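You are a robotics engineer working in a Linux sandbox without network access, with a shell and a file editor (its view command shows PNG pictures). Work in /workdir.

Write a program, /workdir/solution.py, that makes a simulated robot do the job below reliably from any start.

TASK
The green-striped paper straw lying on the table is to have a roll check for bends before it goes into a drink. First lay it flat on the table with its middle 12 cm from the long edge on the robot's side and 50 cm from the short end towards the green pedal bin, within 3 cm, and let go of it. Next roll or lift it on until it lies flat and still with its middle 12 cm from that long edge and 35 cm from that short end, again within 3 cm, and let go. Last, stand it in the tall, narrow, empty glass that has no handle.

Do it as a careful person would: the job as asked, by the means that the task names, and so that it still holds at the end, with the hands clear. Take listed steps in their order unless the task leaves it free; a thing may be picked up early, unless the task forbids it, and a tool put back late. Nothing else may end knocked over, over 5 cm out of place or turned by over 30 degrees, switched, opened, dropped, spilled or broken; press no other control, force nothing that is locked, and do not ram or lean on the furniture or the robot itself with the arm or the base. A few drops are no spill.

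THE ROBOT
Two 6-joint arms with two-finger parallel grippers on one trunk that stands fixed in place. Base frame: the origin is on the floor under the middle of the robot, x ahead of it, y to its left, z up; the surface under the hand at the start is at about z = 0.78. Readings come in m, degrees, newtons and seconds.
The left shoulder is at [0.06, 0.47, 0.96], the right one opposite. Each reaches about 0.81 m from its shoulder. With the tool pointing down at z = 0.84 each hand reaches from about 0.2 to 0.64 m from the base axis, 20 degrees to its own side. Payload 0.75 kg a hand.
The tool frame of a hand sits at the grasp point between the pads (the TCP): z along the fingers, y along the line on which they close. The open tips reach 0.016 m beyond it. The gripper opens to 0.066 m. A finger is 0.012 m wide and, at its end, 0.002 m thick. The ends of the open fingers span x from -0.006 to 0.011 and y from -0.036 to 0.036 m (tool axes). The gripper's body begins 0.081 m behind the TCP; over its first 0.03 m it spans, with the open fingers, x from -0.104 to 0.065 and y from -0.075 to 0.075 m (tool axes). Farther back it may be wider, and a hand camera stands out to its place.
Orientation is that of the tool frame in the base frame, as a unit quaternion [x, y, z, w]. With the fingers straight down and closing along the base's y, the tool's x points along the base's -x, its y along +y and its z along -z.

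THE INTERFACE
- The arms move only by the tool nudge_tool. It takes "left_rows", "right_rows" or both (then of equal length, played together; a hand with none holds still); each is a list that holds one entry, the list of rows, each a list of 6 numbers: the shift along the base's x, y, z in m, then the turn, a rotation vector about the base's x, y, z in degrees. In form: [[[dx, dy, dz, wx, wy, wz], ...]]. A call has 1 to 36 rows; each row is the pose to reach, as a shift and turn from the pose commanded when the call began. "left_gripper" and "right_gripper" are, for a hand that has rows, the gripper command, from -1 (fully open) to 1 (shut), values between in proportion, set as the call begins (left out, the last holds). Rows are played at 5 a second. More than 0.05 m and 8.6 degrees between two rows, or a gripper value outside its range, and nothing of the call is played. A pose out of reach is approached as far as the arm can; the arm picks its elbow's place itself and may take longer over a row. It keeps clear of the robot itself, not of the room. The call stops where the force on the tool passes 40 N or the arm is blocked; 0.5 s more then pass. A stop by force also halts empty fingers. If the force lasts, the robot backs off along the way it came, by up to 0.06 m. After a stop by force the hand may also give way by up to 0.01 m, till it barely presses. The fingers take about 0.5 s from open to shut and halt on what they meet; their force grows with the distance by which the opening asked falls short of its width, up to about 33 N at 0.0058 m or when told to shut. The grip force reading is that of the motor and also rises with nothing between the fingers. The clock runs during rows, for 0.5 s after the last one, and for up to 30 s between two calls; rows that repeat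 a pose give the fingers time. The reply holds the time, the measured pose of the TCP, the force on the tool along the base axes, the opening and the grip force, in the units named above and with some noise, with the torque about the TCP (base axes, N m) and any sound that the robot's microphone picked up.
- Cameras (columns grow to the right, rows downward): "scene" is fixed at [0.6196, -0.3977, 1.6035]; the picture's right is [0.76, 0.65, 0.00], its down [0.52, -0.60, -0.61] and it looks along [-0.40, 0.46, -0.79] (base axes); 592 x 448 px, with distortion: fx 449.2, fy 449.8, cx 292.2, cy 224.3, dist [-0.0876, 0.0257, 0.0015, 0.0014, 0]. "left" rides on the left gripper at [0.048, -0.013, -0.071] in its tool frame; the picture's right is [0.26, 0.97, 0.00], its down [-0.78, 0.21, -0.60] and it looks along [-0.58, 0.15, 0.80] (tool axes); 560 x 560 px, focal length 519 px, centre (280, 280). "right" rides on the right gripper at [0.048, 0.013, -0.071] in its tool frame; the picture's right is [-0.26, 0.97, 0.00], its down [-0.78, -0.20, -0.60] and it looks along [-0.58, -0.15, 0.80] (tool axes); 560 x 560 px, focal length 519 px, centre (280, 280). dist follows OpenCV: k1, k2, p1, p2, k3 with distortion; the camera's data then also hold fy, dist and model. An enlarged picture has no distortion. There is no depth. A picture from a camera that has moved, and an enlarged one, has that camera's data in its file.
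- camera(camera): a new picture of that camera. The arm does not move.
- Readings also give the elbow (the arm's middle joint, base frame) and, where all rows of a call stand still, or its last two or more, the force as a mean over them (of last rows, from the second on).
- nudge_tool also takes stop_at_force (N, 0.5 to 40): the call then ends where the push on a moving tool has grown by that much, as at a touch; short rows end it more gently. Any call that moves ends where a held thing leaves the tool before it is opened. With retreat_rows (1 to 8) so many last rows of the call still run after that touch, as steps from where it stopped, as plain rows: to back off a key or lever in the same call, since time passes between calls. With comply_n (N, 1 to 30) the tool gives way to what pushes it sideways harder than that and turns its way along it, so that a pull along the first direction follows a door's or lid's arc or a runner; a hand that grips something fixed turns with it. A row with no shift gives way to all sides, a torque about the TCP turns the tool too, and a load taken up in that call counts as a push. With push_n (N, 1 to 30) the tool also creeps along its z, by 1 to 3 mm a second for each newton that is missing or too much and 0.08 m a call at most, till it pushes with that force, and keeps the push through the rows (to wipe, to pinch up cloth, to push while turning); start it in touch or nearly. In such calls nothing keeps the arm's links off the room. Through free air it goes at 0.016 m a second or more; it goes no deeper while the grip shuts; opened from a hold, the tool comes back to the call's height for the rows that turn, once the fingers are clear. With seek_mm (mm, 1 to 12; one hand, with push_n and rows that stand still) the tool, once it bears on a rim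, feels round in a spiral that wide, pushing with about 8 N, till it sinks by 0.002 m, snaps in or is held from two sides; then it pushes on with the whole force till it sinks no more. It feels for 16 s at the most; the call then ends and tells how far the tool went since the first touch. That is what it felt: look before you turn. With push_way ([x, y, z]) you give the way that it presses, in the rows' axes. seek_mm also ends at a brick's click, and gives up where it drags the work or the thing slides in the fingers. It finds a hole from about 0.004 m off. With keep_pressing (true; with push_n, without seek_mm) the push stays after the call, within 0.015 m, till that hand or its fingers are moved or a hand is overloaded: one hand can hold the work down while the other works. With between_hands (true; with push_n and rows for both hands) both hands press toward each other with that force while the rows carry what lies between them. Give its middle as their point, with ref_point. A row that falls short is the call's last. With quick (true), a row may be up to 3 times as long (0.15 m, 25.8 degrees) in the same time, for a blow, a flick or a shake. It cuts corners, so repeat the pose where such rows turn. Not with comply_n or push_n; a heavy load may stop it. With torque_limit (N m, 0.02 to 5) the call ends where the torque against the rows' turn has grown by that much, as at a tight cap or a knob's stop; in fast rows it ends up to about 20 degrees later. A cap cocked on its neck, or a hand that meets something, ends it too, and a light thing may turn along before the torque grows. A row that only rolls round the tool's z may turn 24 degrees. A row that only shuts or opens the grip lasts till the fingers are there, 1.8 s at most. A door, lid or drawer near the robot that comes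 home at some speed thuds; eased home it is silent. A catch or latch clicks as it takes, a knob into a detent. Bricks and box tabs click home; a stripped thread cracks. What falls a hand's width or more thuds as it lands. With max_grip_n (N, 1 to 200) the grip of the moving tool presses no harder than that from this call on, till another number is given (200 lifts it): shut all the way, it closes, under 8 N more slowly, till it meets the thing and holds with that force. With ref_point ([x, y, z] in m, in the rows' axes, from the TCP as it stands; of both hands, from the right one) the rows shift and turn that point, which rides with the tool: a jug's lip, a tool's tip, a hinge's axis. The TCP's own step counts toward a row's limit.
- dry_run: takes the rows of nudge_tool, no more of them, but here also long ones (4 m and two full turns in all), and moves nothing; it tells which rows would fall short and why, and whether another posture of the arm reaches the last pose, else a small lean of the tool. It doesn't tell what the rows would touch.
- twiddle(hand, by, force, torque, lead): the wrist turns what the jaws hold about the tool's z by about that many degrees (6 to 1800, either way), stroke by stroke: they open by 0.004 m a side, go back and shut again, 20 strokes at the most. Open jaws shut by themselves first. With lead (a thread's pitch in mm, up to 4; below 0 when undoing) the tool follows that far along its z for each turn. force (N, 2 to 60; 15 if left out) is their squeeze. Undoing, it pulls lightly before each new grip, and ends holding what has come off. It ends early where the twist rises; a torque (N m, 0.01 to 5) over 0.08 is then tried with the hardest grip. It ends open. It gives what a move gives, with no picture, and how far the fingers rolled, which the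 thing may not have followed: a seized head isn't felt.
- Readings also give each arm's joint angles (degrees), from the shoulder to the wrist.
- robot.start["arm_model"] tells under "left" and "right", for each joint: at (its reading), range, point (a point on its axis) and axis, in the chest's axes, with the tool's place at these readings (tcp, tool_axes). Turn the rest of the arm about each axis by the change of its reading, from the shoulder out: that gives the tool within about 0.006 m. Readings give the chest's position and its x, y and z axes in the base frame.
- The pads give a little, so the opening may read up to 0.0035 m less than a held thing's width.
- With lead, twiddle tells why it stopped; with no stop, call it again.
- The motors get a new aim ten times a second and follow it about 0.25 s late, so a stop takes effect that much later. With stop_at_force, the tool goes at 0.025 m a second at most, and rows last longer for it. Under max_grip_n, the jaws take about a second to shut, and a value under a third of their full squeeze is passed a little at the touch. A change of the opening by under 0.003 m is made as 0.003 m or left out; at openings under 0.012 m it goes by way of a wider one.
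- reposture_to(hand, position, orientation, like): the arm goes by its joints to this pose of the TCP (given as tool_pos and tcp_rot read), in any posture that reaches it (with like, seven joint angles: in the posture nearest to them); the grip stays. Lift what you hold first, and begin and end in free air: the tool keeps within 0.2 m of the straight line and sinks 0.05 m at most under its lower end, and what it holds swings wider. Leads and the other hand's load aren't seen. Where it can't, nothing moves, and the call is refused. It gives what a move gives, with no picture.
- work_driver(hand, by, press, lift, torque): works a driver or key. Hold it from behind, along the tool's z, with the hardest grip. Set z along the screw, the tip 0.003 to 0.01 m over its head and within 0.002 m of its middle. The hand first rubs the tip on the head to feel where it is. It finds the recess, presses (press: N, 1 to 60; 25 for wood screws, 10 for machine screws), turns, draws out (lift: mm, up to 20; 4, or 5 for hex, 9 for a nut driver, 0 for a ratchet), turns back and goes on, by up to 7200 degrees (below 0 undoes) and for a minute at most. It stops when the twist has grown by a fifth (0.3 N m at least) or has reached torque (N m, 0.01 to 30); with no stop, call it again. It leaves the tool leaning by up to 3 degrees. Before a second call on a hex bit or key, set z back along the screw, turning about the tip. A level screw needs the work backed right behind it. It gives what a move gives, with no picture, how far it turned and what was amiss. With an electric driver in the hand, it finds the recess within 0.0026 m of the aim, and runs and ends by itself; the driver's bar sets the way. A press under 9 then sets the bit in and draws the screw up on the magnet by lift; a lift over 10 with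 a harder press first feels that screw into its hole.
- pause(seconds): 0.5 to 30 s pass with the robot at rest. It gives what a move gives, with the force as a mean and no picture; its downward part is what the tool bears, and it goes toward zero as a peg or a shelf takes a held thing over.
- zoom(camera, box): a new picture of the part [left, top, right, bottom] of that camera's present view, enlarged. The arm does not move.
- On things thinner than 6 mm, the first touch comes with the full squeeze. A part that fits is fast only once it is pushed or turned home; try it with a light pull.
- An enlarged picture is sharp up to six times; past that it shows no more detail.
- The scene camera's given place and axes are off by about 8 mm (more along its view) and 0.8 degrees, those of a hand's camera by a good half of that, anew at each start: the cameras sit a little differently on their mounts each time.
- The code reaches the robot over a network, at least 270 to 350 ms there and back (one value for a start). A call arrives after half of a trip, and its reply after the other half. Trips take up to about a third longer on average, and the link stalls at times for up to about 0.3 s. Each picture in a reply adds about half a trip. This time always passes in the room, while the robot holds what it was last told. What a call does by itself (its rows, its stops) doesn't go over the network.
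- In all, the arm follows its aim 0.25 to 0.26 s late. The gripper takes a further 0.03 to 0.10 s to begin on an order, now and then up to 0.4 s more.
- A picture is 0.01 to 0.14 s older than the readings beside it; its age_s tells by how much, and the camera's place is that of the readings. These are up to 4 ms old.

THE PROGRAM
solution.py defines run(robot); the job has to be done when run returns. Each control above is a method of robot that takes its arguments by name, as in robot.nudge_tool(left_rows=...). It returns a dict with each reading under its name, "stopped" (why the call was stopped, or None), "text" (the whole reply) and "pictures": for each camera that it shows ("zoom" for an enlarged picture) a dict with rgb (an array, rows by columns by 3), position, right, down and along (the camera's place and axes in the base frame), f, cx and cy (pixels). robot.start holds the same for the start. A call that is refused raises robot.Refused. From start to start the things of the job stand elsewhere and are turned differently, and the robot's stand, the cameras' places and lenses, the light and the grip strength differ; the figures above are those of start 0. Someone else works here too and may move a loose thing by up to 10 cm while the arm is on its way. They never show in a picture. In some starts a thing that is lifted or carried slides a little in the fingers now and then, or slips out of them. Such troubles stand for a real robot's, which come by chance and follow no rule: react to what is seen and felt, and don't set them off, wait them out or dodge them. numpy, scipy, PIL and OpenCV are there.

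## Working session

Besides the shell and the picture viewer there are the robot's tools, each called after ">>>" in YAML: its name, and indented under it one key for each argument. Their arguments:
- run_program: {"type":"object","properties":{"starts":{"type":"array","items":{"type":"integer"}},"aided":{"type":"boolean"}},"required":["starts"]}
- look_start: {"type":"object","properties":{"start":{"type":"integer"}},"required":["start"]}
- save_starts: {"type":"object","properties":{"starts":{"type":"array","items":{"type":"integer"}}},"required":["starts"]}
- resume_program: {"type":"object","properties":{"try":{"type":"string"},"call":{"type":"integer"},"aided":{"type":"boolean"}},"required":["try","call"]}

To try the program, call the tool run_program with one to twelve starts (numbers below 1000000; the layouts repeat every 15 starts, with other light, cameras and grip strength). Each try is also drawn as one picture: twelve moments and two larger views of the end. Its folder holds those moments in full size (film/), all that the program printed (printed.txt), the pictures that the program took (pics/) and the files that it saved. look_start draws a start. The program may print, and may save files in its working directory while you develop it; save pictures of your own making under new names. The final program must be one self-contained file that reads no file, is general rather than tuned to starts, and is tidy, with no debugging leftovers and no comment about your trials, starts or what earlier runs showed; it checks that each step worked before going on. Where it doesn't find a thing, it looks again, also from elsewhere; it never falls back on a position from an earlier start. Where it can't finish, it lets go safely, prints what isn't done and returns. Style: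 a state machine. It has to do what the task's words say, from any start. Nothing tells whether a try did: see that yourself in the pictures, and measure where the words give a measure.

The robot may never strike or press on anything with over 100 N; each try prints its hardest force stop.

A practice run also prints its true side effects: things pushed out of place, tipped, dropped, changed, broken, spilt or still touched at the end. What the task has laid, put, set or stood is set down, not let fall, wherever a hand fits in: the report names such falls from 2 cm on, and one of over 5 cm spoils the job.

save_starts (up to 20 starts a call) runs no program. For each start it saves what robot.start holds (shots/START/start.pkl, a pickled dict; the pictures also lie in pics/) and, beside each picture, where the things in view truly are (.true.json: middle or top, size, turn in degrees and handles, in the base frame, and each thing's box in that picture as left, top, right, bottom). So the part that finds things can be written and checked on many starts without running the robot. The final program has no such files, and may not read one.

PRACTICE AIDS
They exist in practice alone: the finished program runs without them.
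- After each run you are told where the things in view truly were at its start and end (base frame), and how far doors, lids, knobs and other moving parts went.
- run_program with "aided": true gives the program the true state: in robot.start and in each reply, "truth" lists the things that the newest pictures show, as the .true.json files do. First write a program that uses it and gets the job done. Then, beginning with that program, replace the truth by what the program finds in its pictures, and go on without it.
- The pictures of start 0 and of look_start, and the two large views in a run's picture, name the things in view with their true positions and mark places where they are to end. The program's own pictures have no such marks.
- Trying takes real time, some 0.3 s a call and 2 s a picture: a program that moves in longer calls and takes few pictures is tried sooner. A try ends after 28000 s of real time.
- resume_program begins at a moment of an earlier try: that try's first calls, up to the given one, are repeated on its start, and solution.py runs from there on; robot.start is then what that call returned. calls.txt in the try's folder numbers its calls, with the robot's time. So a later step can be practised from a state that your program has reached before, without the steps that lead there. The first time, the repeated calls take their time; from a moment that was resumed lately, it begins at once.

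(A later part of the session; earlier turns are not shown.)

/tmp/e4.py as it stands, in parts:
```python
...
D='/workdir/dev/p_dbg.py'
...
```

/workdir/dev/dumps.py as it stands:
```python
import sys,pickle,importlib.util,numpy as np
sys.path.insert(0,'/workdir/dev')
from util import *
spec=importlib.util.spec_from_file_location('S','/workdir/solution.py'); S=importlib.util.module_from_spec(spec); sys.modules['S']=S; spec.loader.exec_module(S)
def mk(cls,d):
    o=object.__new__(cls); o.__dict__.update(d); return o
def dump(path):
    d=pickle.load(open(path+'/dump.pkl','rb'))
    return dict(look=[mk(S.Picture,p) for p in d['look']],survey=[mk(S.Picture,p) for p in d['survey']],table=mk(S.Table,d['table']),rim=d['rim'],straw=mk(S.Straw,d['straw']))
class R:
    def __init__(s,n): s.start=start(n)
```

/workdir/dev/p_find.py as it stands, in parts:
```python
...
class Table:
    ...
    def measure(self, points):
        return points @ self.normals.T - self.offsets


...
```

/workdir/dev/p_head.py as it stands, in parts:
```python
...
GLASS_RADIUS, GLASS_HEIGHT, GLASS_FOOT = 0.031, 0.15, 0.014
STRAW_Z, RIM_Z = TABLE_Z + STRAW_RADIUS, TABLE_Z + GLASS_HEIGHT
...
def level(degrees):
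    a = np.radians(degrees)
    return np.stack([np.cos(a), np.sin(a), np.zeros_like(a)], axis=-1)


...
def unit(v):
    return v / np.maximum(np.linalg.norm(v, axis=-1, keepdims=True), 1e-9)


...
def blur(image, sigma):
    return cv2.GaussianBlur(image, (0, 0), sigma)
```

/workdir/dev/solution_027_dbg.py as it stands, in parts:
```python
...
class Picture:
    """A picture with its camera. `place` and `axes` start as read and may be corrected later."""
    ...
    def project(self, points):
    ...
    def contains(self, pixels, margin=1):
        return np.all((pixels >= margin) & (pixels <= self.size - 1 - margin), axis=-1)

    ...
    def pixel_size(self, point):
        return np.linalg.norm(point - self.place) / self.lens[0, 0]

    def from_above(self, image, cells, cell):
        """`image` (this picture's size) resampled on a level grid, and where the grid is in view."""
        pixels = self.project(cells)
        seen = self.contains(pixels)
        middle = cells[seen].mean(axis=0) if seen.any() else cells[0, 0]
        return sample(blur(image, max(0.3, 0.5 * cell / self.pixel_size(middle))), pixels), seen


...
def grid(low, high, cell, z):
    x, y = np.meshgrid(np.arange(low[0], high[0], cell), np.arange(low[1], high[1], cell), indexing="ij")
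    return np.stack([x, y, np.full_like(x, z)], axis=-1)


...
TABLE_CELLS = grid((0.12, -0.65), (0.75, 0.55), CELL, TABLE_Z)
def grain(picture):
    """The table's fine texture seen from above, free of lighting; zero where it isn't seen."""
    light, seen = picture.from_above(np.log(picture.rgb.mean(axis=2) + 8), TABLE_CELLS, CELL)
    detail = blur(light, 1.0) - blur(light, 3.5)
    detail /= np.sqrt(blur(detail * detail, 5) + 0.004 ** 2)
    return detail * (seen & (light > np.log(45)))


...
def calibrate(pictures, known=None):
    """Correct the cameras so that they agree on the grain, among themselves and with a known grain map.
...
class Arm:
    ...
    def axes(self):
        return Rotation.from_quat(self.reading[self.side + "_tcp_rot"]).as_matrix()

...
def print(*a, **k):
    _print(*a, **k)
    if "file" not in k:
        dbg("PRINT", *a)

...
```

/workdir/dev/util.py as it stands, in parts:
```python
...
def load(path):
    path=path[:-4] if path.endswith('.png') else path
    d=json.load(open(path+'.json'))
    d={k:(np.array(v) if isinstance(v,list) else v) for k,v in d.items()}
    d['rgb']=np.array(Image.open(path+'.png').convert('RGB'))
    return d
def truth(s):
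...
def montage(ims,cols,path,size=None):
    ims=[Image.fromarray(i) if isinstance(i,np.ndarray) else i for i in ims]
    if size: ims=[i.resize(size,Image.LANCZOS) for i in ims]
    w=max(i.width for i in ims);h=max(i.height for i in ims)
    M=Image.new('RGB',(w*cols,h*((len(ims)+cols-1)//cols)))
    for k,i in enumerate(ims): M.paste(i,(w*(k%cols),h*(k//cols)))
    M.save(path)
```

```bash
cd /workdir; python dev/summ.py 28 | sed -E 's/SUR0 LOO[0-9]+ //; s/ z0.783 age[0-9]+//g' | cut -c1-700 | grep s38; grep -m1 -B32 "PRINT STAND" runs/028_start38/dbg.txt | grep -v "TRUTH straw" | sed -E 's/ +/ /g; s/ w=.*//' | cut -c1-210; grep -m1 -B24 "PRINT LAY" runs/028_start38/dbg.txt | sed -E 's/ +/ /g' | cut -c1-170
```

```text
s38 L8: l/0.03/-10 PIC34 LAY79 (true 11.5,49.6) LOO100 "lies 12.0, 49.6" r/-0.072/0 PIC124 LAY184 "LAY: something is in the way under the straw" (true 12.2,36.4 z0.794 age0) REC202 LOO223 r/-0.06/-10 PIC244 LAY300 (true 11.9,35.9) LOO316 "lies 12.5, 36.0" r/-0.072/-10 PIC346 STA385 "STAND: the held straw and the glass can't be made out" REC393 LOO416 r/-0.072/-10 PIC447 STA500 "STAND: the held straw and the glass can't be made out" REC508 LOO530 r/-0.06/-10 PIC561 STA611 "STAND: the held straw and the glass can't be made out" REC619 LOO641 r/-0.06/-10 PIC672 STA721 "STAND: the held straw and the glass can't be made out" REC729 LOO752 r/0.072/10/sw PIC783 STA824 "STAND: the held straw and the
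[384 576.3] r n=2 d=[ 0. 0. 0.03 -0.048 -0.014 0. ] g=None -> [ 0.3912 -0.0849 0.8051] h=16.4 t=-12.5 roll=-1.2
[385 577.6] r n=2 d=[ 0.008 0.005 0.02 1.861 -2.034 -0.432] g=None -> [ 0.3987 -0.0784 0.8251] h=16.0 t=-10.2 roll=-0.2
[385 577.6] == stand step 2
[386 585.1] r n=33 d=[ -0.104 -0.091 0.325 0.908 -91.115 -24.072] g=None -> [ 0.3029 -0.1626 1.1776] h=-13.3 t=82.3 roll=0.2
[387 585.1] zoom {'camera': 'scene', 'box': [224, 41, 332, 123]}
[388 589.4] l n=14 d=[ -0.29 -0.358 -0.022 -20.156 -18.383 19.703] g=None -> [0.0022 0.0922 1.0597] h=-40.1 t=37.0 roll=1.0
[389 589.4] camera {'camera': 'left'}
[389 589.4] straw in scene (19, [1, 0], [282.0, 242.0, 284.0, 7.0])
[389 589.4] straw in left (19, [1, 1], [173.0, 538.0, 217.0, 336.0])
[389 589.4] -- see_held doubt 0.0029 ends [ 0.3216 -0.1608 1.0036 0.312 -0.1618 1.2003] rim [ 0.3068 -0.1724 0.93 ] held [ 0.1701 0.0055 0.0409 -0.0237 0.0029 0.0055] cpu 0.1
[390 593.9] l n=13 d=[ 0.419 0.051 0.002 2.08 1.67 -69.845] g=None -> [0.416 0.14 1.0613] h=-109.5 t=34.8 roll=-1.4
[391 593.9] camera {'camera': 'left'}
[391 593.9] straw in scene (19, [1, 0], [282.0, 242.0, 284.0, 7.0])
[391 593.9] straw in left (19, [1, 1], [173.0, 538.0, 217.0, 336.0])
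[391 593.9] straw in left (19, [0, 1], [150.0, 571.0, 216.0, 318.0])
[391 593.9] -- see_held doubt 0.0024 ends [ 0.3219 -0.1612 1.0048 0.3112 -0.1611 1.2015] rim [ 0.3068 -0.1724 0.93 ] held [ 0.1688 0.0053 0.0411 -0.0247 0.0034 0.0044] cpu 0.1
[392 597.1] l n=7 d=[-0.224 0.003 0.001 0.098 -1.449 39.465] g=None -> [0.1957 0.1429 1.0578] h=-70.5 t=33.8 roll=0.7
[393 597.1] camera {'camera': 'left'}
[393 597.1] straw in scene (19, [1, 0], [282.0, 242.0, 284.0, 7.0])
[393 597.1] straw in left (19, [1, 1], [173.0, 538.0, 217.0, 336.0])
[393 597.1] straw in left (19, [0, 1], [150.0, 571.0, 216.0, 318.0])
[393 597.1] straw in left (18, [0, 1], [170.0, 571.0, 225.0, 336.0])
[393 597.1] -- see_held doubt 0.0023 ends [ 0.322 -0.161 1.0056 0.3112 -0.1609 1.2023] rim [ 0.3068 -0.1724 0.93 ] held [ 0.168 0.0054 0.0411 -0.0255 0.0036 0.0044] cpu 0.1
[393 597.1] PRINT STAND: the held straw and the glass can't be made out
[189 294.9] r n=2 d=[ 0.003 -0.004 -0.021 -0.613 -4.127 0.28 ] g=None -> [ 0.3975 -0.0816 0.8111] h=15.4 t=-0.5 roll=0.1 w=0.0053 gf=1.5 F=[16.0, 17.8, -5.6] 
[189 294.9] TRUTH straw [0.324, -0.102, 0.798] 16.0 21 [0.791, 0.805]
[190 296.0] r n=1 d=[ 0.001 0.002 -0.006 0.06 -0.454 -0.401] g=None -> [ 0.3989 -0.0786 0.8105] h=14.9 t=0.7 roll=0.3 w=0.0053 gf=1.9 F=[12.6, 15.0, -2.0] 
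[190 296.0] TRUTH straw [0.325, -0.098, 0.796] 15.0 21 [0.791, 0.801]
[191 297.2] r n=1 d=[ 0. 0. -0.001 0. 0. 0. ] g=None -> [ 0.399 -0.0783 0.8104] h=14.9 t=0.7 roll=0.4 w=0.0053 gf=1.4 F=[7.1, 7.3, -0.9] 
[191 297.2] TRUTH straw [0.326, -0.098, 0.796] 15.0 22 [0.791, 0.801]
[192 298.3] r n=1 d=[ 0. 0. -0.001 0. 0. 0. ] g=None -> [ 0.3988 -0.0781 0.8106] h=14.9 t=0.9 roll=0.5 w=0.0053 gf=1.6 F=[9.2, 10.6, -1.5] 
[192 298.3] TRUTH straw [0.326, -0.097, 0.796] 15.0 22 [0.791, 0.801]
[193 299.4] r n=1 d=[ 0. 0. -0.001 0. 0. 0. ] g=None -> [ 0.3989 -0.0779 0.8106] h=14.9 t=1.0 roll=0.4 w=0.0053 gf=1.6 F=[7.0, 8.7, 0.3] 
[193 299.4] TRUTH straw [0.326, -0.097, 0.796] 15.0 22 [0.791, 0.8]
[194 300.5] r n=1 d=[ 0. 0. -0.001 0. 0. 0. ] g=None -> [ 0.399 -0.0778 0.8105] h=14.9 t=1.0 roll=0.4 w=0.0053 gf=1.6 F=[5.7, 6.3, -0.3] 
[195 301.6] r n=1 d=[ 0. 0. -0.001 0. 0. 0. ] g=None -> [ 0.3991 -0.0777 0.8105] h=15.0 t=1.1 roll=0.4 w=0.0053 gf=1.7 F=[8.7, 9.4, -1.0] 
[196 302.7] r n=1 d=[ 0. 0. -0.001 0. 0. 0. ] g=None -> [ 0.3991 -0.0774 0.8104] h=15.0 t=1.1 roll=0.5 w=0.0053 gf=1.2 F=[7.4, 8.8, 1.4] 
[196 302.7] TRUTH straw [0.326, -0.097, 0.795] 15.0 22 [0.791, 0.8]
[197 303.8] r n=1 d=[ 0. 0. -0.001 0. 0. 0. ] g=None -> [ 0.399 -0.0775 0.8103] h=15.0 t=1.1 roll=0.5 w=0.0053 gf=1.5 F=[5.8, 5.1, 0.0] 
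[197 303.8] TRUTH straw [0.326, -0.097, 0.795] 15.0 22 [0.791, 0.799]
[198 304.9] r n=1 d=[ 0. 0. -0.001 0. 0. 0. ] g=None -> [ 0.3991 -0.0773 0.8102] h=15.0 t=1.2 roll=0.5 w=0.0053 gf=1.6 F=[5.7, 5.9, 1.3] 
[198 304.9] TRUTH straw [0.326, -0.096, 0.795] 15.0 22 [0.791, 0.799]
[199 306.0] r n=1 d=[ 0. 0. -0.001 0. 0. 0. ] g=None -> [ 0.3997 -0.0768 0.8101] h=15.0 t=1.4 roll=0.7 w=0.0053 gf=2.1 F=[3.2, 4.9, 2.2] 
[200 307.1] r n=1 d=[ 0. 0. -0.001 0. 0. 0. ] g=None -> [ 0.3997 -0.0769 0.8099] h=15.0 t=1.4 roll=0.7 w=0.0053 gf=1.5 F=[4.7, 4.7, 2.0] 
[201 308.2] r n=1 d=[ 0. 0. -0.001 0. 0. 0. ] g=None -> [ 0.3999 -0.0766 0.8098] h=15.0 t=1.5 roll=0.8 w=0.0053 gf=1.5 F=[3.1, 5.1, 2.5] 
[201 308.2] TRUTH straw [0.327, -0.096, 0.794] 15.0 22 [0.79, 0.799]
[202 309.2] r n=1 d=[ 0. 0. -0.001 0. 0. 0. ] g=None -> [ 0.4 -0.0765 0.8096] h=15.0 t=1.5 roll=0.8 w=0.0053 gf=1.5 F=[1.8, 2.2, 2.3] 
[202 309.2] TRUTH straw [0.327, -0.096, 0.794] 15.0 22 [0.79, 0.798]
[202 309.2] PRINT LAY: something is in the way under the straw
```

```bash
cd /workdir/dev; python - <<'E'
from dumps import *
from S import *
import glob,os
d='/workdir/runs/028_start38/pics/'
fs=sorted(glob.glob(d+'*.png'),key=lambda f:int(os.path.basename(f).split('_')[0]))
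import json
out=[]
for k,f in enumerate(fs):
    if 'left' in f:
        p=np.array(json.load(open(f[:-4]+'.json'))['position'])
        if p[0]<0 and not out: out=[fs[k-1],f,fs[k+1],fs[k+2]]; 
print([os.path.basename(f) for f in out])
rim=np.array([0.308,-0.174,0.93]); ims=[]
for f in out:
    P=Picture(load(f),'left' if 'left' in f else 'scene'); c=P.project(rim); print(c.round())
    im=Image.fromarray(load(f)['rgb']); r=130
    ims.append(im.crop((int(c[0]-r),int(c[1]-r),int(c[0]+r),int(c[1]+r))).resize((500,500),Image.LANCZOS))
montage(ims,2,'/tmp/m.png')
E
```

```text
['024_zoom.png', '027_left.png', '029_left.png', '032_left.png']
[307. 270.]
[213. 273.]
[223. 278.]
[222. 253.]
```

View /tmp/m.png

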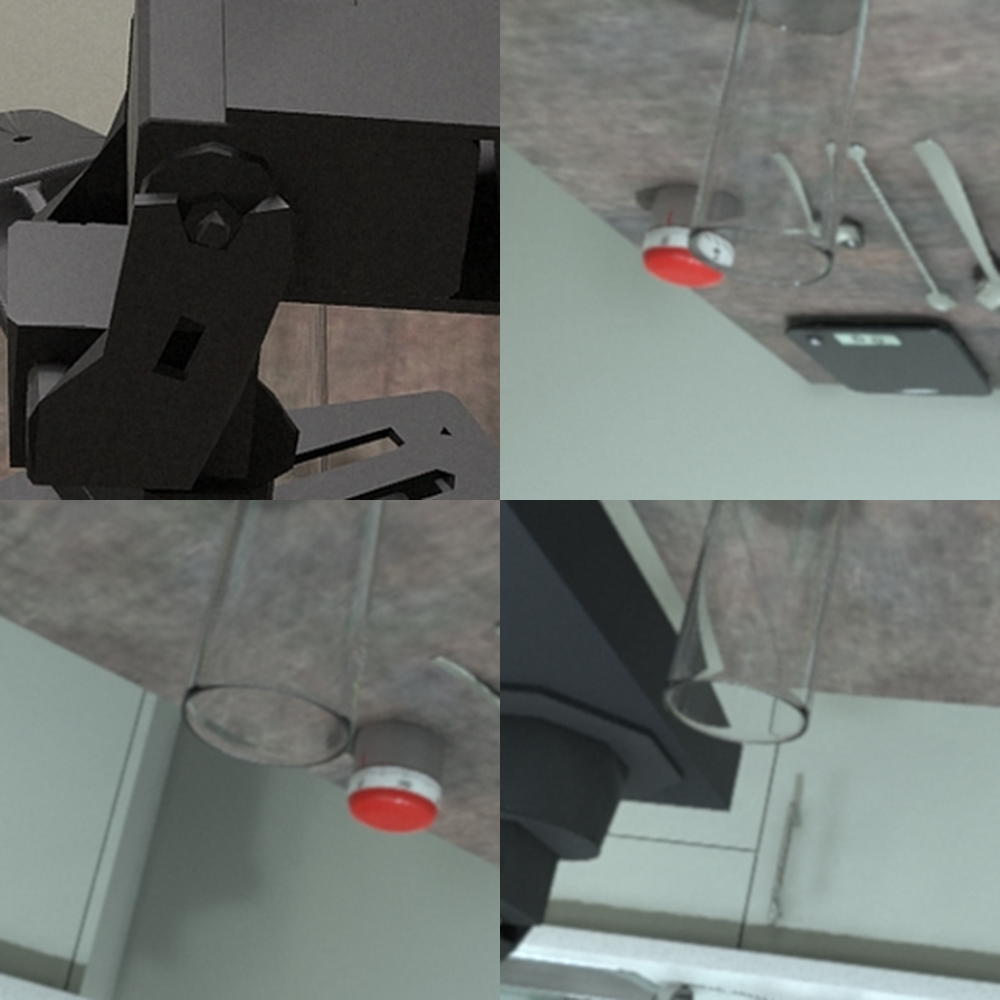

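```bash
cd /workdir/dev; nproc; cat > t12.py <<'E'
# cache of calibrated pictures that have the rim in view
from dumps import *
from S import *
import glob,os
from multiprocessing import Pool
def job(d):
    s=int(d.split('start')[1]); T=truth(s); D=dump(f'dumps/{s%15}')
    gs=np.array([grain(p) for p in D['survey']+D['look'][:1]])
    known=((D['table'].measure(TABLE_CELLS).min(-1)>0)*gs.sum(0)/np.maximum((gs!=0).sum(0),1)).astype(np.float32)
    rim=np.array([*T['tall glass']['centre'][:2],0.93]); out=[]; seen=[]
    for f in sorted(glob.glob(d+'/pics/*.png')):
        cam=f[:-4].split('_')[-1]
        if cam=='scene': continue
        P=Picture(load(f),'scene' if cam=='zoom' else cam)
        if not (P.contains(P.project(rim),30) and (rim-P.place)@P.axes[:,2]>0.1 and P.place[2]>1.0): continue
        if cam=='zoom':
            if sum(o[1].camera=='scene' for o in out)>=2: continue
        elif any(np.linalg.norm(P.place-q)<0.03 for q in seen): continue
        seen.append(P.place)
        if cam!='zoom' and not calibrate([P],known): continue
        P.rgb=P.rgb.astype(np.uint8); out.append((f,P,rim))
    return [(f,P.__dict__,r) for f,P,r in out]
if __name__=='__main__':
    ds=[d for r in ('025','026','027','028') for d in glob.glob(f'/workdir/runs/{r}_*')]
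    with Pool(4) as p: res=sum(p.map(job,ds),[])
    pickle.dump(res,open('/tmp/rims.pkl','wb')); print(len(res))
E
OMP_NUM_THREADS=1 timeout 560 python t12.py
```

```text
2
254
```

```bash
cd /workdir/dev; cat > t13.py <<'E'
from dumps import *
from S import *
import S
res=pickle.load(open('/tmp/rims.pkl','rb'))
def ev(picture,cells,cell,px=0,scale=0.12,bright=0,stretch=True,base=0.0035):
    light, seen = picture.from_above(np.log(picture.rgb.mean(axis=2) + 8), cells, cell)
    light = blur(light, 0.001 / cell)
    margin = int((GLASS_RADIUS + 0.016) / cell)
    light, seen = np.pad(light, margin, mode="edge"), np.pad(seen, margin)
    def sh(image, offset):
        i, j = margin + np.round(offset[:2] / cell).astype(int)
        return image[i:i + cells.shape[0], j:j + cells.shape[1]]
    mid=cells.mean(axis=(0,1)); view=unit(mid-picture.place); total=0
    for way in level(np.arange(0,360,10)):
        w=np.hypot(1,(way@view)/view[2]) if stretch else 1
        w=np.clip(px*picture.pixel_size(mid)*w,base,0.014) if px else min(base*w,0.014)
        inner, ring, outer = (sh(light, (GLASS_RADIUS - 0.0005 + d) * way) for d in (-w, 0, w))
        r=np.minimum(inner,outer)-ring
        if bright: r=np.maximum(r,bright*(ring-np.maximum(inner,outer)))
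        total=total+np.clip(r/scale,0,1)*sh(seen,GLASS_RADIUS*way)
    return total/36
V={'old':dict(stretch=False),'str':{},'px3':dict(px=3),'px4':dict(px=4),'px4 s.07':dict(px=4,scale=.07),'px3 s.07':dict(px=3,scale=.07),'px4 s.07 b.5':dict(px=4,scale=.07,bright=.5),'px3 s.07 b1':dict(px=3,scale=.07,bright=1)}
out={k:[] for k in V}; info=[]
for f,d,rim in res:
    P=mk(Picture,d); P.rgb=P.rgb.astype(np.float32)
    cells=grid(rim[:2]-0.16,rim[:2]+0.16,0.001,RIM_Z); dist=np.linalg.norm(cells-rim,axis=-1)
    el=np.degrees(np.arcsin(-unit(rim-P.place)[2])); info.append((P.camera=='scene',el,'38' in f))
    for k,kw in V.items():
        e=ev(P,cells,0.001,**kw); near=dist<0.02
        out[k].append((e[near].max(),e[dist>0.035].max(),dist[near][e[near].argmax()]))
info=np.array(info); pickle.dump((info,out),open('/tmp/ev.pkl','wb'))
for name,m in (('scene',info[:,0]==1),('hand steep',(info[:,0]==0)&(info[:,1]>35)),('hand flat',(info[:,0]==0)&(info[:,1]<=35)),('38 hand',(info[:,0]==0)&(info[:,2]==1))):
    print(name,m.sum())
    for k in V:
        a=np.array(out[k])[m]
        print(f'  {k:14s} true p10/25/50',np.percentile(a[:,0],[10,25,50]).round(2),'false p50/95/max',np.percentile(a[:,1],[50,95,100]).round(2),'win',(a[:,0]>a[:,1]).mean().round(2),'above all false',(a[:,0]>np.array(out[k])[:,1].max()).mean().round(2),'err90',np.percentile(a[a[:,0]>a[:,1],2],90).round(4))
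E
OMP_NUM_THREADS=1 timeout 570 python t13.py
```

```text
scene 66
  old            true p10/25/50 [0.21 0.69 0.99] false p50/95/max [0.25 0.54 0.56] win 0.88 above all false 0.77 err90 0.0168
  str            true p10/25/50 [0.24 0.76 1.  ] false p50/95/max [0.27 0.72 0.79] win 0.88 above all false 0.73 err90 0.0169
  px3            true p10/25/50 [0.24 0.69 0.99] false p50/95/max [0.26 0.64 0.68] win 0.88 above all false 0.76 err90 0.0168
  px4            true p10/25/50 [0.24 0.69 0.99] false p50/95/max [0.27 0.7  0.72] win 0.88 above all false 0.73 err90 0.0168
  px4 s.07       true p10/25/50 [0.3  0.72 1.  ] false p50/95/max [0.3  0.75 0.76] win 0.88 above all false 0.73 err90 0.0168
  px3 s.07       true p10/25/50 [0.31 0.72 1.  ] false p50/95/max [0.3  0.67 0.71] win 0.89 above all false 0.74 err90 0.0165
  px4 s.07 b.5   true p10/25/50 [0.35 0.72 1.  ] false p50/95/max [0.33 0.75 0.76] win 0.88 above all false 0.73 err90 0.0168
  px3 s.07 b1    true p10/25/50 [0.38 0.72 1.  ] false p50/95/max [0.36 0.68 0.71] win 0.88 above all false 0.71 err90 0.0168
hand steep 68
  old            true p10/25/50 [0.31 0.58 0.84] false p50/95/max [0.29 0.41 0.48] win 0.96 above all false 0.75 err90 0.0056
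  str            true p10/25/50 [0.3  0.59 0.86] false p50/95/max [0.3  0.45 0.51] win 0.96 above all false 0.62 err90 0.0056
  px3            true p10/25/50 [0.31 0.58 0.85] false p50/95/max [0.29 0.41 0.48] win 0.96 above all false 0.71 err90 0.0056
  px4            true p10/25/50 [0.31 0.58 0.85] false p50/95/max [0.29 0.42 0.48] win 0.96 above all false 0.63 err90 0.0056
  px4 s.07       true p10/25/50 [0.32 0.59 0.88] false p50/95/max [0.33 0.45 0.53] win 0.94 above all false 0.62 err90 0.0051
  px3 s.07       true p10/25/50 [0.32 0.59 0.86] false p50/95/max [0.33 0.45 0.53] win 0.94 above all false 0.71 err90 0.0051
  px4 s.07 b.5   true p10/25/50 [0.32 0.64 0.88] false p50/95/max [0.39 0.47 0.56] win 0.91 above all false 0.66 err90 0.0051
  px3 s.07 b1    true p10/25/50 [0.34 0.65 0.86] false p50/95/max [0.43 0.53 0.58] win 0.87 above all false 0.65 err90 0.0051
hand flat 120
  old            true p10/25/50 [0.37 0.49 0.64] false p50/95/max [0.25 0.37 0.4 ] win 0.96 above all false 0.65 err90 0.0076
  str            true p10/25/50 [0.44 0.58 0.74] false p50/95/max [0.35 0.49 0.52] win 0.94 above all false 0.46 err90 0.0077
  px3            true p10/25/50 [0.4  0.54 0.69] false p50/95/max [0.31 0.43 0.51] win 0.94 above all false 0.53 err90 0.0072
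  px4            true p10/25/50 [0.44 0.59 0.73] false p50/95/max [0.35 0.49 0.58] win 0.92 above all false 0.52 err90 0.0067
  px4 s.07       true p10/25/50 [0.49 0.64 0.78] false p50/95/max [0.41 0.54 0.67] win 0.93 above all false 0.52 err90 0.0064
  px3 s.07       true p10/25/50 [0.44 0.62 0.75] false p50/95/max [0.36 0.49 0.6 ] win 0.95 above all false 0.61 err90 0.0072
  px4 s.07 b.5   true p10/25/50 [0.59 0.73 0.81] false p50/95/max [0.47 0.68 0.75] win 0.92 above all false 0.62 err90 0.0072
  px3 s.07 b1    true p10/25/50 [0.61 0.69 0.79] false p50/95/max [0.48 0.68 0.78] win 0.9 above all false 0.56 err90 0.0072
38 hand 21
  old            true p10/25/50 [0.28 0.35 0.42] false p50/95/max [0.25 0.31 0.33] win 0.9 above all false 0.33 err90 0.0052
  str            true p10/25/50 [0.37 0.41 0.56] false p50/95/max [0.33 0.44 0.46] win 0.86 above all false 0.19 err90 0.004
  px3            true p10/25/50 [0.35 0.38 0.52] false p50/95/max [0.28 0.38 0.4 ] win 0.9 above all false 0.24 err90 0.005
  px4            true p10/25/50 [0.39 0.41 0.56] false p50/95/max [0.32 0.44 0.46] win 0.86 above all false 0.19 err90 0.0044
  px4 s.07       true p10/25/50 [0.42 0.47 0.61] false p50/95/max [0.37 0.47 0.49] win 0.9 above all false 0.19 err90 0.0034
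  px3 s.07       true p10/25/50 [0.39 0.43 0.6 ] false p50/95/max [0.33 0.42 0.43] win 0.9 above all false 0.29 err90 0.0043
  px4 s.07 b.5   true p10/25/50 [0.48 0.58 0.67] false p50/95/max [0.42 0.59 0.64] win 0.86 above all false 0.19 err90 0.0066
  px3 s.07 b1    true p10/25/50 [0.44 0.59 0.68] false p50/95/max [0.46 0.56 0.59] win 0.86 above all false 0.19 err90 0.0052
```

```bash
cd /workdir; ls; ls dev; wc -l dev/p_*.py; cat dev/build.sh; cat dev/ed.py; cat dev/p_head.py
```

```text
dev
pics
runs
shots
solution.py
start0
build.sh
camerr.py
creeps.py
dbg.txt
dumps
dumps.py
ed.py
geo.py
grips.py
grips2.py
grips3.py
mkdump.py
p_arm.py
p_dbg.py
p_dbg_force.py
p_find.py
p_head.py
p_job.py
p_plan.py
p_vision.py
res.py
solution_022_dbg.py
solution_025_dbg.py
solution_026_dbg.py
solution_027_dbg.py
summ.py
t1.py
t10.py
t11.py
t12.py
t13.py
t2.py
t3.py
t4.py
t5.py
t6.py
t7.py
t8.py
t9.py
util.py
x_air.py
x_dump.py
x_grip.py
x_grip2.py
x_grip3.py
x_grip4.py
x_grip5.py
x_grip6.py
  233 dev/p_arm.py
  100 dev/p_dbg.py
  103 dev/p_dbg_force.py
  302 dev/p_find.py
   82 dev/p_head.py
  410 dev/p_job.py
  195 dev/p_plan.py
  155 dev/p_vision.py
 1580 total
cd /workdir; cat dev/p_head.py dev/p_vision.py dev/p_find.py dev/p_arm.py dev/p_plan.py dev/p_job.py > solution.py
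if [ "$1" = dbg ]; then cat dev/p_dbg.py >> solution.py; fi
H, V, A, F, P, J = (f"/workdir/dev/p_{n}.py" for n in ("head", "vision", "arm", "find", "plan", "job"))
def sub(path, old, new):
    s = open(path).read()
    assert s.count(old) == 1, (path, s.count(old), old)
    open(path, "w").write(s.replace(old, new))
def between(path, start, end, new):
    s = open(path).read()
    a = s.index(start); b = s.index(end, a + 1) if end else len(s)
    open(path, "w").write(s[:a] + new + s[b:])
"""Roll check of a paper straw: lay it on two marks of the table, then stand it in the tall glass.

The cameras are first brought into agreement on the table's grain. That gives the table's edges,
and from them the marks. Every pick is planned from fresh pictures and checked afterwards.
"""
import itertools
from collections import Counter, deque
from contextlib import suppress
from dataclasses import dataclass
from enum import Enum, auto

import cv2
import numpy as np
from scipy.ndimage import distance_transform_edt, label, map_coordinates
from scipy.optimize import least_squares
from scipy.spatial.transform import Rotation

# The job. Marks are (from the near long edge, from the short end on the bin's side, the robot's right).
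MARKS = ((0.12, 0.50), (0.12, 0.35))
TABLE_Z = 0.78
STRAW_LENGTH, STRAW_RADIUS = 0.197, 0.003
GLASS_RADIUS, GLASS_HEIGHT, GLASS_FOOT = 0.031, 0.15, 0.014
STRAW_Z, RIM_Z = TABLE_Z + STRAW_RADIUS, TABLE_Z + GLASS_HEIGHT

# The robot.
FULL_OPENING = 0.066
GRIP_STEP = 0.002
DRAG_FORCE = 0.5                          # more than the grip reads in free air
TOUCH_FORCE = 4.0                         # more than the push on the tool drifts in free air
HEIGHT_DOUBT = 0.009                      # the fingertips may be this much lower than they are read
TIP_REACH = 0.016
CAMERA_TO_TCP, CAMERA_SLANT = 0.087, 36
STAND_FRONT, STAND_TOP = 0.185, 0.835
MAX_ROWS = 36

# How the job is done.
PINCH = np.array([0.0025, 0.0, 0.013])    # where the straw lies between the pads, in tool axes
PICK_OPENING, LOOSE_OPENING, NEAR_OPENING = 0.044, 0.024, 0.013
HOLD_FORCES = (2.6, 1.0)                  # hoped for at first, and enough in the end; the straw bears both
HOVER = 0.07                              # back along the fingers, for a last look before a pick
CARRY_HEIGHT = 0.03
TRAVEL_Z = TABLE_Z + 0.25                 # clears the glass and the other things
RIM_CLEARANCE = 0.045                     # of the straw's lower end while it is aimed at the glass
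RIM_SEARCH = 0.16                         # around the glass's last place, in case someone has moved it
MARK_TOLERANCE = 0.02

UP = np.array([0.0, 0.0, 1.0])


class Hindered(Exception):
    """A move could not be made, or was stopped."""


def level(degrees):
    a = np.radians(degrees)
    return np.stack([np.cos(a), np.sin(a), np.zeros_like(a)], axis=-1)


def bearing(v):
    return np.degrees(np.arctan2(v[..., 1], v[..., 0]))


def unit(v):
    return v / np.maximum(np.linalg.norm(v, axis=-1, keepdims=True), 1e-9)


def wrap(degrees):
    return (degrees + 180) % 360 - 180


def ramp(value, zero, one):
    return np.maximum((value - zero) / (one - zero), 0)


def angle_about(axis, a, b):
    return np.degrees(np.arctan2((np.cross(a, b) * axis).sum(-1), (a * b).sum(-1)))


def blur(image, sigma):
    return cv2.GaussianBlur(image, (0, 0), sigma)
```

```bash
cd /workdir; cat dev/p_vision.py
```

```text
# ---------------------------------------------------------------- pictures

class Picture:
    """A picture with its camera. `place` and `axes` start as read and may be corrected later."""

    def __init__(self, data, camera):
        self.camera = camera
        self.rgb = np.asarray(data["rgb"], np.float32)
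        self.size = np.array(self.rgb.shape[1::-1])
        self.read_place = self.place = np.array(data["position"], float)
        axes = np.array([data["right"], data["down"], data["along"]], float).T
        self.read_axes = self.axes = Rotation.from_matrix(axes).as_matrix()
        self.lens = np.array([[data["f"], 0, data["cx"]], [0, data.get("fy", data["f"]), data["cy"]], [0, 0, 1]])
        self.dist = np.array(data.get("dist", np.zeros(5)), float)

    def project(self, points):
        local = (np.asarray(points, float) - self.place) @ self.axes
        x, y = np.moveaxis(local[..., :2] / np.maximum(local[..., 2:], 1e-4), -1, 0)
        k1, k2, p1, p2, k3 = self.dist
        r = np.minimum(x * x + y * y, 2)
        radial = 1 + r * (k1 + r * (k2 + r * k3))
        bent = np.stack([x * radial + 2 * p1 * x * y + p2 * (r + 2 * x * x),
                         y * radial + 2 * p2 * x * y + p1 * (r + 2 * y * y)], axis=-1)
        return bent * np.diag(self.lens)[:2] + self.lens[:2, 2]

    def contains(self, pixels, margin=1):
        return np.all((pixels >= margin) & (pixels <= self.size - 1 - margin), axis=-1)

    def rays(self, pixels):
        flat = cv2.undistortPoints(np.asarray(pixels, float).reshape(-1, 1, 2), self.lens, self.dist)[:, 0]
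        return unit(np.column_stack([flat, np.ones(len(flat))]) @ self.axes.T)

    def at_height(self, pixels, z):
        return meet_level(self.place, self.rays(pixels), z)

    def pixel_size(self, point):
        return np.linalg.norm(point - self.place) / self.lens[0, 0]

    def from_above(self, image, cells, cell):
        """`image` (this picture's size) resampled on a level grid, and where the grid is in view."""
        pixels = self.project(cells)
        seen = self.contains(pixels)
        middle = cells[seen].mean(axis=0) if seen.any() else cells[0, 0]
        return sample(blur(image, max(0.3, 0.5 * cell / self.pixel_size(middle))), pixels), seen


def sample(image, pixels):
    pixels = np.clip(pixels, -1e4, 1e4).astype(np.float32)
    return cv2.remap(image, pixels[..., 0], pixels[..., 1], cv2.INTER_LINEAR, borderMode=cv2.BORDER_REPLICATE)


def meet_level(origin, rays, z):
    return origin + rays * (z - origin[2]) / np.minimum(rays[:, 2:], -1e-3)


def grid(low, high, cell, z):
    x, y = np.meshgrid(np.arange(low[0], high[0], cell), np.arange(low[1], high[1], cell), indexing="ij")
    return np.stack([x, y, np.full_like(x, z)], axis=-1)


def nearest_to_rays(origins, rays, guess, doubt):
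    """The point where the rays meet, drawn weakly to a guess that is good to `doubt` metres."""
    weight = np.eye(3) / np.square(doubt)
    total = weight @ guess
    for origin, ray in zip(origins, rays):
        across = (np.eye(3) - np.outer(ray, ray)) / 0.002 ** 2
        weight, total = weight + across, total + across @ origin
    return np.linalg.solve(weight, total)


# ---------------------------------------------------------------- camera calibration on the table's grain

CELL = 0.0015
TABLE_CELLS = grid((0.12, -0.65), (0.75, 0.55), CELL, TABLE_Z)


def grain(picture):
    """The table's fine texture seen from above, free of lighting; zero where it isn't seen."""
    light, seen = picture.from_above(np.log(picture.rgb.mean(axis=2) + 8), TABLE_CELLS, CELL)
    detail = blur(light, 1.0) - blur(light, 3.5)
    detail /= np.sqrt(blur(detail * detail, 5) + 0.004 ** 2)
    return detail * (seen & (light > np.log(45)))


def match_grain(first, second, reach, half=20):
    """Pairs of table points that show the same texture in two grain maps."""
    padded, pairs = np.pad(second, reach), []
    for i, j in itertools.product(range(half, first.shape[0] - half, half), range(half, first.shape[1] - half, half)):
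        window = np.s_[i - half:i + half, j - half:j + half]
        if np.mean(first[window] != 0) < 0.9 or np.mean(second[window] != 0) < 0.7:
            continue
        fit = cv2.matchTemplate(padded[i - half:i + half + 2 * reach, j - half:j + half + 2 * reach],
                                first[window], cv2.TM_CCORR_NORMED)
        _, best, _, (col, row) = cv2.minMaxLoc(fit)
        if best < 0.3 or not (0 < row < 2 * reach and 0 < col < 2 * reach):
            continue
        sides = np.array([fit[row - 1:row + 2:2, col], fit[row, col - 1:col + 2:2]])
        fine = 0.5 * (sides[:, 0] - sides[:, 1]) / np.minimum(sides.sum(axis=1) - 2 * best, -1e-6)
        fit[max(row - 4, 0):row + 5, max(col - 4, 0):col + 5] = 0
        if fit.max() < 0.85 * best:
            pairs.append([[i, j], np.array([i + row, j + col]) - reach + fine])
    if len(pairs) < 6:
        return None
    pairs = np.array(pairs, np.float32).transpose(1, 0, 2).copy()
    agree = cv2.estimateAffine2D(*pairs, ransacReprojThreshold=1.5 + reach / 15)[1].ravel() > 0
    if agree.sum() < 6:
        return None
    return TABLE_CELLS[0, 0] + CELL * np.pad(pairs[:, agree], ((0, 0), (0, 0), (0, 1)))


def corrected(picture, error, mount):
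    """The camera's place and axes for six errors, each in units of its usual size, and a mount's offset."""
    scene = picture.camera == "scene"
    turn = Rotation.from_rotvec(error[3:] * (0.6 if scene else 2.5), degrees=True).as_matrix()
    axes = turn @ picture.read_axes
    if scene:
        return picture.read_place + axes @ (error[:3] * [0.005, 0.005, 0.01]), axes
    tcp = picture.read_place + picture.read_axes[:, 2] * CAMERA_TO_TCP + error[:3] * 0.003
    return tcp - axes[:, 2] * CAMERA_TO_TCP + axes @ mount * 0.003, axes


def calibrate(pictures, known=None):
    """Correct the cameras so that they agree on the grain, among themselves and with a known grain map.

    Returns the pictures that could be tied in.
    """
    errors, ties = np.zeros(6 * len(pictures) + 6), []

    def on_table(cameras, k, points):
        return points if k is None else meet_level(cameras[k][0], points @ cameras[k][1].T, TABLE_Z)

    def cameras_for(errors):
        *own, mounts = errors.reshape(-1, 6)
        return [corrected(p, error, mounts[:3] if p.camera == "left" else mounts[3:]) for p, error in zip(pictures, own)]

    def misfit(errors):
        cameras = cameras_for(errors)
        gaps = np.concatenate([(on_table(cameras, *a) - on_table(cameras, *b))[:, :2].ravel() for a, b in ties]) / 0.001
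        return np.concatenate([errors, gaps / (1 + gaps ** 2) ** 0.25])

    for reach in (45, 10):
        maps = [(k, grain(picture)) for k, picture in enumerate(pictures)] + [(None, known)] * (known is not None)
        ties = []
        for (a, first), (b, second) in itertools.combinations(maps, 2):
            points = match_grain(first, second, reach)
            if points is not None:
                ties.append([(k, p if k is None else (p - pictures[k].place) @ pictures[k].axes)
                             for k, p in zip((a, b), points)])
        errors = least_squares(misfit, errors).x if ties else 0 * errors
        for picture, camera in zip(pictures, cameras_for(errors)):
            picture.place, picture.axes = camera
    tied = {k for tie in ties for k, _ in tie}
    return [picture for k, picture in enumerate(pictures) if k in tied]
```

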